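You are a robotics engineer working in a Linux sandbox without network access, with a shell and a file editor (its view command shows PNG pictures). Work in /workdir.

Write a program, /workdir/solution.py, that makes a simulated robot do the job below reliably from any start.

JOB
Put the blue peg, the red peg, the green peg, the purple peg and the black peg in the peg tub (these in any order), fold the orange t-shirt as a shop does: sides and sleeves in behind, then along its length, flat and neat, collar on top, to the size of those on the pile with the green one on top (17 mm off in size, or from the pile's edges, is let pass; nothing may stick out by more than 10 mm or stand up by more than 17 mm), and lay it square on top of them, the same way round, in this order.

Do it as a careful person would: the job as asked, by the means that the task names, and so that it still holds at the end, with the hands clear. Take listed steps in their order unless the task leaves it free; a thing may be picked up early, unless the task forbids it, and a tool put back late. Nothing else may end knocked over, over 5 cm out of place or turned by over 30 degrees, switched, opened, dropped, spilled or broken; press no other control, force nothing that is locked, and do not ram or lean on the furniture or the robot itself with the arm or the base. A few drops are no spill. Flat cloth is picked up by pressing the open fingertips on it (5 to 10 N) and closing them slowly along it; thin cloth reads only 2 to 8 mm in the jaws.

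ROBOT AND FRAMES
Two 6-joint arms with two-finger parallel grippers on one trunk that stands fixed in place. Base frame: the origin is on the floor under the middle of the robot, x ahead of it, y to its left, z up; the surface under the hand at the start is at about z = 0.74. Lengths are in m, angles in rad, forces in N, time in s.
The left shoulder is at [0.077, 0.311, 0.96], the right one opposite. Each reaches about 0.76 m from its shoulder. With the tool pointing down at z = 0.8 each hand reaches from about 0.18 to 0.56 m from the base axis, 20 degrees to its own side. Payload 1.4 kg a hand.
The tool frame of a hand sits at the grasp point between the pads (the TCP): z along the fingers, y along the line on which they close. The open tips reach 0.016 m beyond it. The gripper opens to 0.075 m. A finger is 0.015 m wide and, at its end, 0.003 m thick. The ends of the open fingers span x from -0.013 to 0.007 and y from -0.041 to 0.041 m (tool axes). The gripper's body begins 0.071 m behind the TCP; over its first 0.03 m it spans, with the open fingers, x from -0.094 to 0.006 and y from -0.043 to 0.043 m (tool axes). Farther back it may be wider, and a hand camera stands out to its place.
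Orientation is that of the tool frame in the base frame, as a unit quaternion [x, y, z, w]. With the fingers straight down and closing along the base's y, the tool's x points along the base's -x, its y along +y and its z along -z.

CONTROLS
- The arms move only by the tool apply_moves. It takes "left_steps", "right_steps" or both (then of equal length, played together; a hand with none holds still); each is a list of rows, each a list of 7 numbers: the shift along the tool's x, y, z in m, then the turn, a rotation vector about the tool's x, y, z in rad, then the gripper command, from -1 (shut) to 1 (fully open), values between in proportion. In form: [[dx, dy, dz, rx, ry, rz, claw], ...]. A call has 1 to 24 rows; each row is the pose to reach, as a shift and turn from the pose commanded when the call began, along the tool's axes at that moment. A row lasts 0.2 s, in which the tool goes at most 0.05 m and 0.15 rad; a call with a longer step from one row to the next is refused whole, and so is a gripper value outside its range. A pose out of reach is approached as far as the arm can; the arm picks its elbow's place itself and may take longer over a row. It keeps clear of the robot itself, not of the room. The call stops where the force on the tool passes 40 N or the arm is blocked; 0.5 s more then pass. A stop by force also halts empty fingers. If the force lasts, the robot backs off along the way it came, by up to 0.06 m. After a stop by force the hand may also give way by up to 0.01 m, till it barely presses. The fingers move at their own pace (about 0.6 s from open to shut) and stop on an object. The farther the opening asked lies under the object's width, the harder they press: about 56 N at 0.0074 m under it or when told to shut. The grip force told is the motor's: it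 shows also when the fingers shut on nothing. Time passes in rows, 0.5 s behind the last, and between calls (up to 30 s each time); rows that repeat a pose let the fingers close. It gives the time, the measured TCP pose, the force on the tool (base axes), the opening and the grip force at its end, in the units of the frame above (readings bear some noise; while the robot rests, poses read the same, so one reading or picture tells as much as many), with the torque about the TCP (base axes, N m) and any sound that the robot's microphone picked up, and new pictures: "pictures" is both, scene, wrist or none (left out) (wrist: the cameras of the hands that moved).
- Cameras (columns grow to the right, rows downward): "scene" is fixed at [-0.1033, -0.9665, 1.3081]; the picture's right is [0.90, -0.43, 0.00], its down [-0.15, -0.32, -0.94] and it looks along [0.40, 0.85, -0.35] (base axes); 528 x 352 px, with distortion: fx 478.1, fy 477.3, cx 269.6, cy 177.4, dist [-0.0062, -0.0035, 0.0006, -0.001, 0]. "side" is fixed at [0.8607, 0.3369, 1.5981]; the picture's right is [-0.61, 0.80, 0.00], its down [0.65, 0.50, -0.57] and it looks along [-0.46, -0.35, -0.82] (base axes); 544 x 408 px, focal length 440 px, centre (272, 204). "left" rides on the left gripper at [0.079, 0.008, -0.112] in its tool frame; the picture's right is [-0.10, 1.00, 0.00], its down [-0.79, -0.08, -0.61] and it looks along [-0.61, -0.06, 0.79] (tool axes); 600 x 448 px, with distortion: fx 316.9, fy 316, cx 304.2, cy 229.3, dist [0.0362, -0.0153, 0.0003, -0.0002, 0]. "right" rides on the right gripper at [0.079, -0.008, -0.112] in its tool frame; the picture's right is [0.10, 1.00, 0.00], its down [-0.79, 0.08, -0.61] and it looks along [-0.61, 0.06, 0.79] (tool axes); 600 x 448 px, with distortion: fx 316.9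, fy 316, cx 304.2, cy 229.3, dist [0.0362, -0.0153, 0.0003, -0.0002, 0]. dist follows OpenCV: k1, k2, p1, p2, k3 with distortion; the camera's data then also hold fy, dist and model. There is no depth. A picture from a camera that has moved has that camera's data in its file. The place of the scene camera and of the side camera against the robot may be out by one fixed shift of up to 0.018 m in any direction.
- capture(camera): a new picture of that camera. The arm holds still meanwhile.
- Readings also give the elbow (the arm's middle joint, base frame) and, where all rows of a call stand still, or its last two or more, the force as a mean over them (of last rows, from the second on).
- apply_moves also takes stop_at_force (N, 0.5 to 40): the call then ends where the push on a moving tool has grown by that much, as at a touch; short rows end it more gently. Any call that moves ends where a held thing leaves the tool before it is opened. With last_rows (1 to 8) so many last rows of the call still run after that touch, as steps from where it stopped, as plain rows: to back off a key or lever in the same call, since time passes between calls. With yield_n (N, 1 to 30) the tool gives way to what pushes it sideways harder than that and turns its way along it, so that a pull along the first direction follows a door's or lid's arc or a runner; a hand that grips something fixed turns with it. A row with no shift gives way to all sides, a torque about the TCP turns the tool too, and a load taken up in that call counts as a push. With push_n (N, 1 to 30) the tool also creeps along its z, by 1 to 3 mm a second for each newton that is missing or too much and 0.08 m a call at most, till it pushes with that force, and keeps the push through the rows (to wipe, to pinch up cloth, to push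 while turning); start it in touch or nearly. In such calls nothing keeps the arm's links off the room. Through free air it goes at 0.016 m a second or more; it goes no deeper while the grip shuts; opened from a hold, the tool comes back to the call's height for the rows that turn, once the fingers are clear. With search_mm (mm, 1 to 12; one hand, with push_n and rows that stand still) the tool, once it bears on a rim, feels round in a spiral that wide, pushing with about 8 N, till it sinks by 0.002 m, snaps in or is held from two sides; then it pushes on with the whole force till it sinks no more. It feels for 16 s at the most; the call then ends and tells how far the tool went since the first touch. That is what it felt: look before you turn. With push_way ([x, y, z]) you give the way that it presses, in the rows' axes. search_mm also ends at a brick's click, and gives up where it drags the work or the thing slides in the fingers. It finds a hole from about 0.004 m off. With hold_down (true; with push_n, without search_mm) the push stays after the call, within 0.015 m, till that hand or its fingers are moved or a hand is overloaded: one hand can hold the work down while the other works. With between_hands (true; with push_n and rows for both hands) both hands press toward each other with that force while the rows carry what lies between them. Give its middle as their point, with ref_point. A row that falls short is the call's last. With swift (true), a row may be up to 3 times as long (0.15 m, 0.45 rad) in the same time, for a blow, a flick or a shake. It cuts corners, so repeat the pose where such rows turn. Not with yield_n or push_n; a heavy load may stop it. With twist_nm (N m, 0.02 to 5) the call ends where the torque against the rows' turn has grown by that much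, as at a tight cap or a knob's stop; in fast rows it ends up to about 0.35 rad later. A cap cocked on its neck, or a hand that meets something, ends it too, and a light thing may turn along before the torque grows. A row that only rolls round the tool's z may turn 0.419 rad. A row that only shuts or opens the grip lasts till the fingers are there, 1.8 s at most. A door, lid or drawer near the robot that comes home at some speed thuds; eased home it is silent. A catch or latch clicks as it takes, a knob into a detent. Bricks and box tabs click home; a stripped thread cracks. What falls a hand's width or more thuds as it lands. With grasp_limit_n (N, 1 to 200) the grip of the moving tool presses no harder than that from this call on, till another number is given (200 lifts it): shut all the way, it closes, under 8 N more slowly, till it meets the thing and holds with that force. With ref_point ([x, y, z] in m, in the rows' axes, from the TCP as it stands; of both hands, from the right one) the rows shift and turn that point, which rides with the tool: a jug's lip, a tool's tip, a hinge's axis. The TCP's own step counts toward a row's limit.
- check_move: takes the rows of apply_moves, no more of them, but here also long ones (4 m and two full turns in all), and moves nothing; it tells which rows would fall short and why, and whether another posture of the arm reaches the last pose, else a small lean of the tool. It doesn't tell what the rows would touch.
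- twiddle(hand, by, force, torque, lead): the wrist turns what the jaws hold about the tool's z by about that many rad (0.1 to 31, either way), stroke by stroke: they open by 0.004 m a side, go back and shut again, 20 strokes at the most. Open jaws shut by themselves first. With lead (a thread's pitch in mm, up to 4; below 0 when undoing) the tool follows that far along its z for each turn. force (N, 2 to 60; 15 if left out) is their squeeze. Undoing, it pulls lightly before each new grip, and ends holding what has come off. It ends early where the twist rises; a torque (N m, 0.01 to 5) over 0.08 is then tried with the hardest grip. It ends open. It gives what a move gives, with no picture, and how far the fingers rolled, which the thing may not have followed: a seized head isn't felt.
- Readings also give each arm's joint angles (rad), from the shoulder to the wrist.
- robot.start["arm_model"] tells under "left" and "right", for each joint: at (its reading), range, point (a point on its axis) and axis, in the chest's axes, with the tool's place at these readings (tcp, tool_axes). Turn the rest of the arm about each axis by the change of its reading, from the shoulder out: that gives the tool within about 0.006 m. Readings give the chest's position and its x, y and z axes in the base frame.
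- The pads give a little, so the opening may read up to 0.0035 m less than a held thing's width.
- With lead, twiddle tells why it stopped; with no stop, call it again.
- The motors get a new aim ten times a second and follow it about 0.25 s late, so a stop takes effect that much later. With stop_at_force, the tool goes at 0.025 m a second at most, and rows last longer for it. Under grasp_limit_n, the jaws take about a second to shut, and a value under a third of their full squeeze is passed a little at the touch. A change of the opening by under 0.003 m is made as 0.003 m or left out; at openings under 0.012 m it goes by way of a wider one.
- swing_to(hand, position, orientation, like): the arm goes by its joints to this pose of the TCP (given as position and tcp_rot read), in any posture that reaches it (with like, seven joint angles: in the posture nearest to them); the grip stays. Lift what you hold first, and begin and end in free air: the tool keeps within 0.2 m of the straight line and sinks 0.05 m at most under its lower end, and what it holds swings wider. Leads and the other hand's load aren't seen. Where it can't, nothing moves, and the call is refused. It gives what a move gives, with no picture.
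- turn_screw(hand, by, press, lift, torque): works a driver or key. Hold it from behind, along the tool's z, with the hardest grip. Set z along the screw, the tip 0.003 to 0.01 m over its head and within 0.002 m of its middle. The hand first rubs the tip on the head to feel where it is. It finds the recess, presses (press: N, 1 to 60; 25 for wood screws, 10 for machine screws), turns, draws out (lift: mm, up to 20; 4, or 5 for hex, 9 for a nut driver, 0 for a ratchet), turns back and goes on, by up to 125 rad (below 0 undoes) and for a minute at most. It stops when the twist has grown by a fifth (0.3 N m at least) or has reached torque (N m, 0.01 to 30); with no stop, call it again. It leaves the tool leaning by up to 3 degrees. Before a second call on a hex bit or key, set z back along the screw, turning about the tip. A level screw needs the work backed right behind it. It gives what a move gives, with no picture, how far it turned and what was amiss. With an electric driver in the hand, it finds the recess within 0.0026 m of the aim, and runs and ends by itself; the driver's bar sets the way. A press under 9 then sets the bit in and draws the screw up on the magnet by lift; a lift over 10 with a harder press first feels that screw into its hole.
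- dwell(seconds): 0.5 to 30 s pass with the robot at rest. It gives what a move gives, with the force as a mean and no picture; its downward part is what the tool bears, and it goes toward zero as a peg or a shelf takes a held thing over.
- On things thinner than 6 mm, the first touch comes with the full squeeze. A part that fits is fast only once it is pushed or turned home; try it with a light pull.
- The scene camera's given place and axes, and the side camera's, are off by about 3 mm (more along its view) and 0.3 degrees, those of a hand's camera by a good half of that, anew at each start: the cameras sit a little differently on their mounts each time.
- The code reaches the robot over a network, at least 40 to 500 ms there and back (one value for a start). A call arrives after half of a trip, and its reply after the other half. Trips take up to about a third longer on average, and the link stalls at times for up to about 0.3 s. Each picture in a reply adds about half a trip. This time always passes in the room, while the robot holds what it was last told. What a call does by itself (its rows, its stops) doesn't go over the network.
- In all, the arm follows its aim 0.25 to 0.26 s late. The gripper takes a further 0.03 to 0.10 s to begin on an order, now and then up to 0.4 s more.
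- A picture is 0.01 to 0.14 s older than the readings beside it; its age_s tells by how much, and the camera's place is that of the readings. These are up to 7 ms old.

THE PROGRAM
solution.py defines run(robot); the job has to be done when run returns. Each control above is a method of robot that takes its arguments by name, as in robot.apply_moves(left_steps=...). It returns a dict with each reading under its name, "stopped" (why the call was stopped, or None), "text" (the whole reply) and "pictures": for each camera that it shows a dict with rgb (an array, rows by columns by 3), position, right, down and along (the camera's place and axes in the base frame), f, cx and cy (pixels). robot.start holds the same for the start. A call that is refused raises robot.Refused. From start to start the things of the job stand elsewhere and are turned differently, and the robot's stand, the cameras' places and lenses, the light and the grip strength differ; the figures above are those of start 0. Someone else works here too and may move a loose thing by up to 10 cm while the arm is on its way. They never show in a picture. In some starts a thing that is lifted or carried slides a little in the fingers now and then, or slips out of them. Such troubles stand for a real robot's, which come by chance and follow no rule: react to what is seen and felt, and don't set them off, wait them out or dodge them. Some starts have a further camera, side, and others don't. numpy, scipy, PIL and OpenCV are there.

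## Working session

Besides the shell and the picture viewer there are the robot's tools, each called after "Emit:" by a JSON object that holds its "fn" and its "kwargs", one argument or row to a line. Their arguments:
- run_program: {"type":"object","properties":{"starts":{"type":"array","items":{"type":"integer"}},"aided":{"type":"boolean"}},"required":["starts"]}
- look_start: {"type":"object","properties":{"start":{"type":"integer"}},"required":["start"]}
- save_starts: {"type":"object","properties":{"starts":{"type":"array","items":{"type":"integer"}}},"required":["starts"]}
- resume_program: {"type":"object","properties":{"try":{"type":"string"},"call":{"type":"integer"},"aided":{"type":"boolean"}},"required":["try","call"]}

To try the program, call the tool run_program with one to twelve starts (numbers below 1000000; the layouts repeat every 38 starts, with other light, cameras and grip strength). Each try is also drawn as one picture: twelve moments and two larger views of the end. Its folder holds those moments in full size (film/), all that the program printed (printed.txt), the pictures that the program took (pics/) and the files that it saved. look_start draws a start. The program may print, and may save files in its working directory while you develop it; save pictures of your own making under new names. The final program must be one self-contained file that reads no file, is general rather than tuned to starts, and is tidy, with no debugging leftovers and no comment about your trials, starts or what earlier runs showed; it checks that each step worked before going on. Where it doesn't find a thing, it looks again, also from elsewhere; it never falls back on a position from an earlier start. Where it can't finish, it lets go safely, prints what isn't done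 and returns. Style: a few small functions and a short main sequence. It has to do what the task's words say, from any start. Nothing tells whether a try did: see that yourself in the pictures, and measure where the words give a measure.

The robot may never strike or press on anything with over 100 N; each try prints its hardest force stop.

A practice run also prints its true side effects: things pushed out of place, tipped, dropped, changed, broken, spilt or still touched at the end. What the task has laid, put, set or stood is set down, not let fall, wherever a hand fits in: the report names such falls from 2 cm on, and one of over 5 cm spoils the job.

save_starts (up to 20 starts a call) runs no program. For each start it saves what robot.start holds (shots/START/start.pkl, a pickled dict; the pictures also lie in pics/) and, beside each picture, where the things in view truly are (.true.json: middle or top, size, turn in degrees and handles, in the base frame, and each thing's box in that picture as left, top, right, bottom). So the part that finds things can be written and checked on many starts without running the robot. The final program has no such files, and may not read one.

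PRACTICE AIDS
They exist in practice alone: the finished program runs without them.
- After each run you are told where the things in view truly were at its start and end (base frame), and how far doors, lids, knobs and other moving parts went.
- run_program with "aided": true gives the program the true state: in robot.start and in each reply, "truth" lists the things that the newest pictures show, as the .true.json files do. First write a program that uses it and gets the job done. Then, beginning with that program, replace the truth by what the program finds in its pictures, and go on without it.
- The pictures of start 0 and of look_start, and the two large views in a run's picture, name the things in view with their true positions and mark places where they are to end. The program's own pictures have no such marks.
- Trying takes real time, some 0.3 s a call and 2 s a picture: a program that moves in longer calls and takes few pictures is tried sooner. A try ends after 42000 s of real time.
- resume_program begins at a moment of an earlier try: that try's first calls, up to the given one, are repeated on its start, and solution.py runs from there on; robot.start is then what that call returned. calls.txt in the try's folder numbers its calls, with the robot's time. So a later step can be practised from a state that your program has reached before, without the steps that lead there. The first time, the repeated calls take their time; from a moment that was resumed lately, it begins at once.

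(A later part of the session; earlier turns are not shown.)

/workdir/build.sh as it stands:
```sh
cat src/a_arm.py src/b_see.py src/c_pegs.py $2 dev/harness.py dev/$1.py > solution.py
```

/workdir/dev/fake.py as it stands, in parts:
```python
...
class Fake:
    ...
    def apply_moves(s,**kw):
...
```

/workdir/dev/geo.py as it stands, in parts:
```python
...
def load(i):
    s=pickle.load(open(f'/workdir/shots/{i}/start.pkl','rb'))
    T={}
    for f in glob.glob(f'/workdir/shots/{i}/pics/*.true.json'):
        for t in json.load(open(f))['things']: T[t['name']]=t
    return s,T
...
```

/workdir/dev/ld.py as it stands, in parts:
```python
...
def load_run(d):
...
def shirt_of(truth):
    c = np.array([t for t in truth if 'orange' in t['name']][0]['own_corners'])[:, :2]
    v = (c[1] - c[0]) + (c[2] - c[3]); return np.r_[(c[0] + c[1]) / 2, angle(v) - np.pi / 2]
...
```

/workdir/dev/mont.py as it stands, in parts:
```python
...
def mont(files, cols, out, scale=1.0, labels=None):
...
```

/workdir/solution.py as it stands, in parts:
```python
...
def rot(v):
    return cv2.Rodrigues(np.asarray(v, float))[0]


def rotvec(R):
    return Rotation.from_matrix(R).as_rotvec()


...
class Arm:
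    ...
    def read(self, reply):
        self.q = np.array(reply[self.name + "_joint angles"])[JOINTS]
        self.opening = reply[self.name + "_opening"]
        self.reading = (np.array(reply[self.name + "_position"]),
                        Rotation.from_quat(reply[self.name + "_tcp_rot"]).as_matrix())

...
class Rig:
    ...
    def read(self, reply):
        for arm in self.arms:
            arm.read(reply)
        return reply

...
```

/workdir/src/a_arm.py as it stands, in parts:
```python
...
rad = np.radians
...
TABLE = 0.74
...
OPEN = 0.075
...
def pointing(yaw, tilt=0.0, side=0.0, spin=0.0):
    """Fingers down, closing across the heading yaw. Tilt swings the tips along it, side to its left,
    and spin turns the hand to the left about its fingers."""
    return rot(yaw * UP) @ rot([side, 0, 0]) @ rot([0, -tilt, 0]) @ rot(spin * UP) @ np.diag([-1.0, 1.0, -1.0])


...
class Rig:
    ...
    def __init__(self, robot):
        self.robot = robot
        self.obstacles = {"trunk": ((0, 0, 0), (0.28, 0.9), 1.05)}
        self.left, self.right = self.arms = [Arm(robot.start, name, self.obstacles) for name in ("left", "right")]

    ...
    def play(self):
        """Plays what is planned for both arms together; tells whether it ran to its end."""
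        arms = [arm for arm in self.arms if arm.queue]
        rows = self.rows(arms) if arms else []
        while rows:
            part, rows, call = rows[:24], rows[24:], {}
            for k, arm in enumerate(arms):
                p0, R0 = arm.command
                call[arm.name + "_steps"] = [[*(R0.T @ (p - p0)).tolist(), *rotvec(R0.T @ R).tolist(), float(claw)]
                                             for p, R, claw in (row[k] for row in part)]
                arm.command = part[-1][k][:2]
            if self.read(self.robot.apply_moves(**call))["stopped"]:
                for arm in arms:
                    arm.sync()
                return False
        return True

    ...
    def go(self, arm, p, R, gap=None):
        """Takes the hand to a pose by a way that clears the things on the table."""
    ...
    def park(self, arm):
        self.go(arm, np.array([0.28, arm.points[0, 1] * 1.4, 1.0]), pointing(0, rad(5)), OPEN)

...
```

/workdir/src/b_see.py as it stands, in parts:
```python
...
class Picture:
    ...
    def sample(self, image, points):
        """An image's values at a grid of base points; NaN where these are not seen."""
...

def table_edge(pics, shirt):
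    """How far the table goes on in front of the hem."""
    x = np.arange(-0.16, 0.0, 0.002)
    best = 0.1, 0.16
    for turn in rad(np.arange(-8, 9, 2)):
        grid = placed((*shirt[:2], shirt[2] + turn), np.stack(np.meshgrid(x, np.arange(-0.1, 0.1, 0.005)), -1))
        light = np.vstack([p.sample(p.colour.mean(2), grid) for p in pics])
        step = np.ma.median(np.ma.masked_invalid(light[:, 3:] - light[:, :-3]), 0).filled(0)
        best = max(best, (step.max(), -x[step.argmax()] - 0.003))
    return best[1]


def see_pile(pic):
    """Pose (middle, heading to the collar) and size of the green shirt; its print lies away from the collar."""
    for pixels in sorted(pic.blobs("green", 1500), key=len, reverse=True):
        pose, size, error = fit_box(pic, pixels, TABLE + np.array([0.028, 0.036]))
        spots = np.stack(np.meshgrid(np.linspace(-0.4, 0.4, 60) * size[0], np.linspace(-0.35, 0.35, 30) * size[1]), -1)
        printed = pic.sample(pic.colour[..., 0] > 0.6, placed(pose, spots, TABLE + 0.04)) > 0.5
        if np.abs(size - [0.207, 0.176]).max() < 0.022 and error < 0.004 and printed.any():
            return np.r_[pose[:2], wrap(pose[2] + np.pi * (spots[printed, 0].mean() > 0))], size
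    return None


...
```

```bash
cd /workdir; cat > dev/t8.py <<'E'
exec(open('/workdir/solution.py').read().split('# ---------------------------------------------------------------- development')[0]); exec(open('/workdir/dev/ld.py').read())
st,log=pickle.load(open('runs/008_start33/log.pkl','rb'))
p=np.array(st['left_position']);R=Rotation.from_quat(st['left_tcp_rot']).as_matrix()
for i,(n,kw,r) in enumerate(log[:60]):
    if 'left_steps' in kw:
        row=kw['left_steps'][-1]; p=p+R@row[:3]; R=R@rot(row[3:6])
        got=np.array(r['left_position']);G=Rotation.from_quat(r['left_tcp_rot']).as_matrix()
        if i>30: print(i+1,len(kw['left_steps']),p.round(3),(got-p).round(3),np.degrees(np.linalg.norm(rotvec(R.T@G))).round(0),np.round(r['left_joint angles'],2),r['stopped'] or '')
        if r['stopped']: p,R=got,G
print(log[36][2].keys())
E
python3 dev/t8.py; sed -n 37,38p runs/008_start33/calls.txt | cut -c1-400
```

```text
35 15 [0.513 0.192 0.998] [-0.011  0.005  0.001] 2.0 [-0.01  0.61  0.    1.09  1.34  1.14  1.56] 
37 8 [0.295 0.359 1.008] [ 0.053 -0.02  -0.   ] 1.0 [-0.48  0.17  0.    1.65  1.43  1.18  1.07] stopped in row 8 (left hand): the arm was blocked; the commanded pose is now the measured one
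39 24 [0.277 0.051 1.032] [ 0.005  0.008 -0.001] 3.0 [ 0.97  0.28  0.    1.31  1.44  1.78 -0.29] 
40 2 [0.257 0.03  1.028] [0.009 0.004 0.005] 3.0 [ 1.09  0.28  0.    1.32  1.4   1.83 -0.4 ] 
42 24 [0.505 0.344 1.009] [-0.001  0.004  0.004] 2.0 [-0.34  0.66  0.    0.93  1.42  1.16  1.11] 
43 1 [0.509 0.369 1.008] [ 0.    -0.012  0.008] 2.0 [-0.37  0.66  0.    0.94  1.41  1.12  1.18] 
45 24 [0.433 0.077 1.043] [ 0.032  0.048 -0.007] 29.0 [ 0.47  0.69  0.    0.66  1.5   1.71 -0.12] 
46 4 [0.411 0.029 1.047] [ 0.05   0.081 -0.012] 44.0 [ 0.54  0.71  0.    0.63  1.52  1.76 -0.22] 
48 6 [0.26  0.165 1.019] [ 0.003 -0.044 -0.013] 41.0 [ 0.76  0.22  0.    1.5   1.48  1.6  -0.09] 
50 21 [0.42  0.012 0.84 ] [0.05  0.033 0.005] 41.0 [0.28 0.88 0.   1.33 0.8  0.96 1.19] 
52 11 [ 0.408 -0.013  0.762] [0.07  0.001 0.042] 42.0 [0.59 1.01 0.   1.01 0.97 1.68 1.49] 
53 1 [ 0.408 -0.026  0.791] [0.072 0.01  0.012] 44.0 [0.61 1.01 0.   1.02 0.95 1.73 1.46] 
54 1 [ 0.408 -0.026  0.791] [0.072 0.01  0.012] 44.0 [0.61 1.01 0.   1.02 0.95 1.73 1.45] 
55 1 [ 0.408 -0.026  0.791] [0.072 0.01  0.012] 44.0 [0.61 1.01 0.   1.02 0.95 1.74 1.45] 
56 7 [ 0.402 -0.02   0.748] [ 0.075 -0.01   0.025] 43.0 [0.64 1.1  0.   0.96 0.92 1.74 1.46] 
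57 5 [ 0.406 -0.024  0.881] [ 0.077  0.039 -0.017] 43.0 [0.56 0.93 0.   0.93 1.15 1.74 1.4 ] 
58 16 [0.424 0.151 0.836] [-0.041  0.001 -0.033] 43.0 [ 0.39  0.88  0.    1.34  1.16  1.44 -0.19] 
60 22 [0.344 0.083 0.833] [ 0.024 -0.03   0.006] 41.0 [0.31 0.74 0.   1.69 0.84 0.86 1.31] 
dict_keys(['stopped', 't', 'left_position', 'left_tcp_rot', 'left_contact_force', 'left_wrist_torque', 'left_opening', 'left_gripper_force', 'left_joint angles', 'left_elbow', 'right_position', 'right_tcp_rot', 'right_contact_force', 'right_wrist_torque', 'right_opening', 'right_gripper_force', 'right_joint angles', 'right_elbow', "left joints allow a turn about the tool's z of", 'the left forearm leant on something, up to 11 N', 'chest position', 'chest axes', 'stops so far', 'stopped in row 8 (left hand)', 'truth'])
37 84.2 s apply_moves
38 84.6 s capture
```

```bash
cd /workdir; ls runs/008_start33/film; python3 - <<'E'
import pickle,glob,sys
sys.path.insert(0,'/workdir/dev'); from mont import mont
for d in sorted(glob.glob('/workdir/runs/00[678]_*')):
    try: st,log=pickle.load(open(d+'/log.pkl','rb'))
    except Exception: continue
    for i,(n,kw,r) in enumerate(log):
        for k in r:
            if 'leant' in k: h='left' if 'left' in k else 'right'; print(d[-11:],i+1,k,r[k],r[h+'_position'],r[h+'_joint angles'],r[h+'_elbow'])
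f=sorted(glob.glob('/workdir/runs/008_start33/film/*'))
mont([f[0],f[1],f[2],f[3]]+glob.glob('/workdir/shots/33/pics/*side.png'),3,'/workdir/dev/a.png',0.7)
E
```

```text
00_0s.png
01_18s.png
02_38s.png
03_70s.png
04_91s.png
05_116s.png
06_141s.png
07_169s.png
08_201s.png
09_256s.png
10_303s.png
11_345s.png
008_start11 103 the left forearm leant on something, up to 17 N  [0.358, 0.3475, 1.0052] [-0.475, 0.201, 0.0, 1.607, 1.401, 1.204, 1.009] [0.1248, 0.3329, 1.2191]
008_start33 37 the left forearm leant on something, up to 11 N  [0.3479, 0.3396, 1.0079] [-0.482, 0.173, 0.0, 1.648, 1.429, 1.182, 1.066] [0.118, 0.33, 1.2199]
008_start33 43 the left forearm leant on something, up to 8 N  [0.5097, 0.3569, 1.0155] [-0.368, 0.66, 0.0, 0.935, 1.408, 1.124, 1.18] [0.2301, 0.3648, 1.1681]
008_start33 45 the left forearm leant on something, up to 8 N  [0.4657, 0.1251, 1.0362] [0.471, 0.689, 0.0, 0.658, 1.499, 1.712, -0.119] [0.2271, 0.2151, 1.164]
```

View /workdir/dev/a.png

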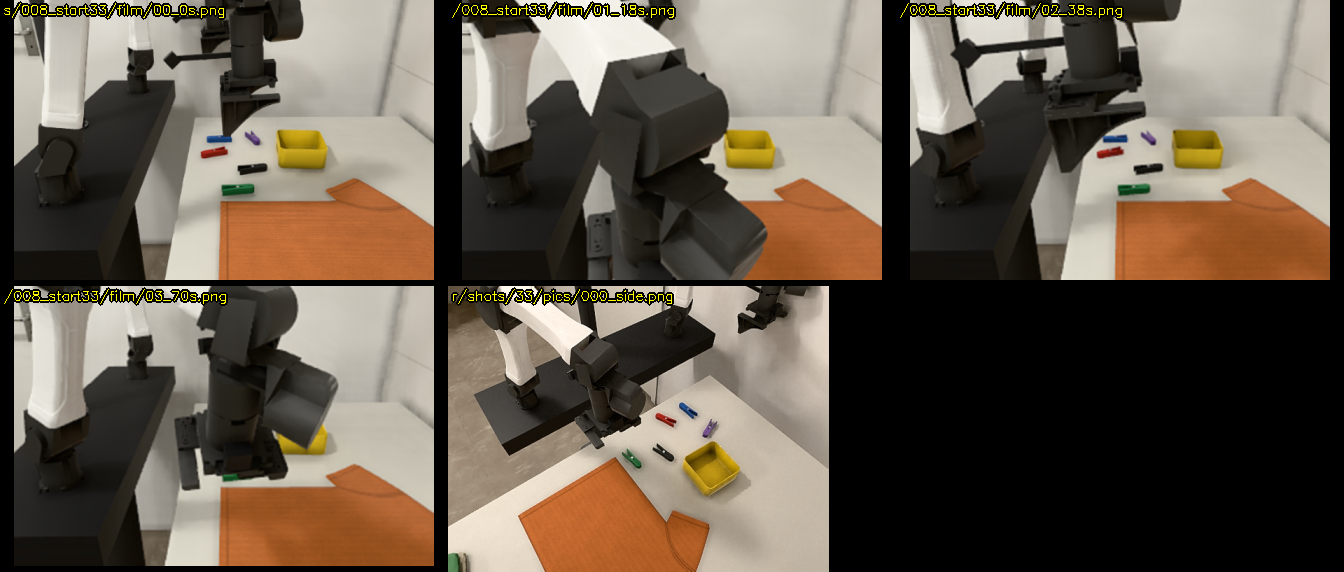

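```bash
cd /workdir; python3 - <<'E'
import pickle
st,log=pickle.load(open('runs/009_start1/log.pkl','rb'))
for n,kw,r in log:
    if n=='apply_moves' and 'reach' in r.get('text',''): print(r['text'][:900]); print([k for k in r]); break
E
cat runs/009_start1/dev.txt | cut -c1-200 | head -8
```

```text
t: 128.5
left_position: [0.276, 0.1251, 0.7771]
left_tcp_rot: [0.093, 0.991, 0.002, 0.098]
left_contact_force: [1.1, 0.5, 1.5]
left_wrist_torque: [0.03, 0.08, -0.09]
left_opening: 0.0459
left_gripper_force: 0.1
left_joint angles: [0.674, 0.342, 0.0, 2.307, 0.332, 1.681, 0.478]
left_elbow: [0.1451, 0.232, 1.209]
left hand out of reach, approached as far as the arm can: row 1 (row 1: the arm would meet the robot's body; short by 0.013 m and 0.017 rad)
right_position: [0.272, -0.4121, 1.0181]
right_tcp_rot: [-0.05, 0.999, -0.003, 0.023]
right_contact_force: [0.1, -1.3, -0.5]
right_wrist_torque: [0.04, 0.01, -0.02]
right_opening: 0.075
right_gripper_force: 0.0
right_joint angles: [-0.408, -0.01, 0.0, 1.677, 1.431, 1.555, -0.506]
right_elbow: [0.0759, -0.3071, 1.2241]
left joints allow a turn about the tool's z of: [2.094, 0.0]
chest position: [0.0001, -0.0, 0.9601]
chest axes: [[1.0, 0.0, 0.
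['stopped', 'text', 't', 'left_position', 'left_tcp_rot', 'left_contact_force', 'left_wrist_torque', 'left_opening', 'left_gripper_force', 'left_joint angles', 'left_elbow', 'left hand out of reach, approached as far as the arm can', 'right_position', 'right_tcp_rot', 'right_contact_force', 'right_wrist_torque', 'right_opening', 'right_gripper_force', 'right_joint angles', 'right_elbow', "left joints allow a turn about the tool's z of", 'chest position', 'chest axes']cat: runs/009_start1/dev.txt: No such file or directory
```

```bash
cd /workdir; cat > dev/t8.py <<'E'
exec(open('/workdir/solution.py').read().split('# ---------------------------------------------------------------- development')[0]); exec(open('/workdir/dev/ld.py').read())
for d in sorted(glob.glob('runs/00[78]_*')):
  st,log=pickle.load(open(d+'/log.pkl','rb')); out=[]
  for h in ('left','right'):
    p=np.array(st[h+'_position']);R=Rotation.from_quat(st[h+'_tcp_rot']).as_matrix()
    for i,(n,kw,r) in enumerate(log):
        if h+'_steps' in kw:
            row=kw[h+'_steps'][-1]; p=p+R@row[:3]; R=R@rot(row[3:6])
            got=np.array(r[h+'_position']);G=Rotation.from_quat(r[h+'_tcp_rot']).as_matrix()
            for k in r:
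                if 'reach' in k and h in k: out.append((i+1,h,len(kw[h+'_steps']),r[k][:110],got.round(2),'off %.3f'%np.linalg.norm(got-p)))
            if r['stopped']: p,R=got,G
  if out: print(d[-11:],len(out),*out[0])
E
python3 dev/t8.py
```

```text
007_start13 2 87 right 11 row 9 (row 9: the arm would meet the robot's body; short by 0.018 m and 0.035 rad) [ 0.2  -0.28  0.87] off 0.067
007_start16 2 35 right 3 row 1 (row 1: the arm would meet the robot's body; short by 0.004 m and 0.0 rad) [ 0.24 -0.41  0.77] off 0.020
007_start22 5 13 right 12 row 11 (row 11: the arm would meet the robot's body; short by 0.01 m and 0.0 rad) [ 0.21 -0.03  0.82] off 0.048
007_start27 5 13 right 11 row 8 (row 8: the arm would meet the robot's body; short by 0.015 m and 0.052 rad) [ 0.21 -0.03  0.87] off 0.094
/007_start9 1 135 right 6 row 1 (row 1: the arm is stretched; short by 0.032 m and 0.017 rad) [ 0.71 -0.32  0.82] off 0.226Traceback (most recent call last):
  File "/workdir/dev/t8.py", line 9, in <module>
    got=np.array(r[h+'_position']);G=Rotation.from_quat(r[h+'_tcp_rot']).as_matrix()
                 ~^^^^^^^^^^^^^^^
KeyError: 'left_position'
```

```bash
cd /workdir; python3 - <<'E'
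import re
s=open('src/a_arm.py').read()
s=s.replace('''        self.obstacles = {"trunk": ((0, 0, 0), (0.28, 0.9), 1.05)}''','''        self.obstacles = {"trunk": ((0, 0, 0), (0.33, 0.95), 0.85), "shoulders": ((0, 0, 0), (0.24, 0.9), 1.05)}''')
s=s.replace('''            if self.read(self.robot.apply_moves(**call))["stopped"]:
''','''            reply = self.read(self.robot.apply_moves(**call))
            if reply["stopped"] or "out of reach" in reply["text"]:
''')
s=s.replace('''        self.go(arm, np.array([0.28, arm.points[0, 1] * 1.4, 1.0]), pointing(0, rad(5)), OPEN)''','''        self.go(arm, np.array([0.28, 0.3 if arm is self.left else -0.42, 1.0]), pointing(0, rad(5)), OPEN)''')
open('src/a_arm.py','w').write(s)

s=open('src/b_see.py').read()
a=s.index('def table_edge'); b=s.index('def see_pile')
s=s[:a]+'''def table_edge(pic, shirt):
    """The x up to which the table is seen to go on in front of the hem."""
    x = shirt[0] - np.arange(0.015, 0.2, 0.002)
    grid = np.stack(np.meshgrid(x, shirt[1] + np.arange(-0.08, 0.08, 0.005), [TABLE]), -1)[:, :, 0]
    light = np.nan_to_num(pic.sample(pic.colour.mean(2), grid))
    ends = np.abs(light[:, 4:] - light[:, :-4]) > 0.07 * light[:, :-4]
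    ends[:, -1] = True
    return np.median(x[ends.argmax(1)[light[:, 0] > 0]]) if light[:, 0].any() else x[0]


'''+s[b:]
open('src/b_see.py','w').write(s)
E
cat > dev/t8.py <<'E'
exec(open('/workdir/solution.py').read().split('# ---------------------------------------------------------------- development')[0]); exec(open('/workdir/dev/ld.py').read())
for d in sorted(glob.glob('runs/008_*')):
    st,arms,pics,log=load_run('/workdir/'+d)
    r=[p for p in pics if p.arm.name=='right']; s=shirt_of(st['truth'])
    print(d[-7:],s.round(3),[round(table_edge(p,s),3) for p in (r[2],r[5],r[-2])])
E
sh build.sh x3; python3 dev/t8.py
```

```text
_start0 [ 0.334 -0.276  0.007] [np.float64(0.245), np.float64(0.32), np.float64(0.247)]
_start1 [ 0.238 -0.154  0.02 ] [np.float64(0.222), np.float64(0.204), np.float64(0.222)]
start11 [ 0.351 -0.32  -0.073] [np.float64(0.298), np.float64(0.324), np.float64(0.294)]
start15 [ 0.196 -0.098 -0.038] [np.float64(0.18), np.float64(0.168), np.float64(0.18)]
start17 [ 0.308 -0.351  0.071] [np.float64(0.293), np.float64(0.293), np.float64(0.293)]
start21 [ 0.205 -0.132  0.039] [np.float64(0.18), np.float64(0.19), np.float64(0.19)]
start23 [ 0.308 -0.288  0.066] [np.float64(0.293), np.float64(0.293), np.float64(0.293)]
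start27 [ 0.182 -0.202  0.01 ] [np.float64(0.158), np.float64(0.166), np.float64(0.164)]
start28 [ 0.29  -0.34   0.021] [np.float64(0.234), np.float64(0.274), np.float64(0.236)]
start30 [ 0.342 -0.254 -0.033] [np.float64(0.298), np.float64(0.326), np.float64(0.3)]
start33 [ 0.33  -0.326 -0.013] [np.float64(0.24), np.float64(0.298), np.float64(0.238)]
start35 [ 0.324 -0.194 -0.027] [np.float64(0.302), np.float64(0.296), np.float64(0.308)]
```

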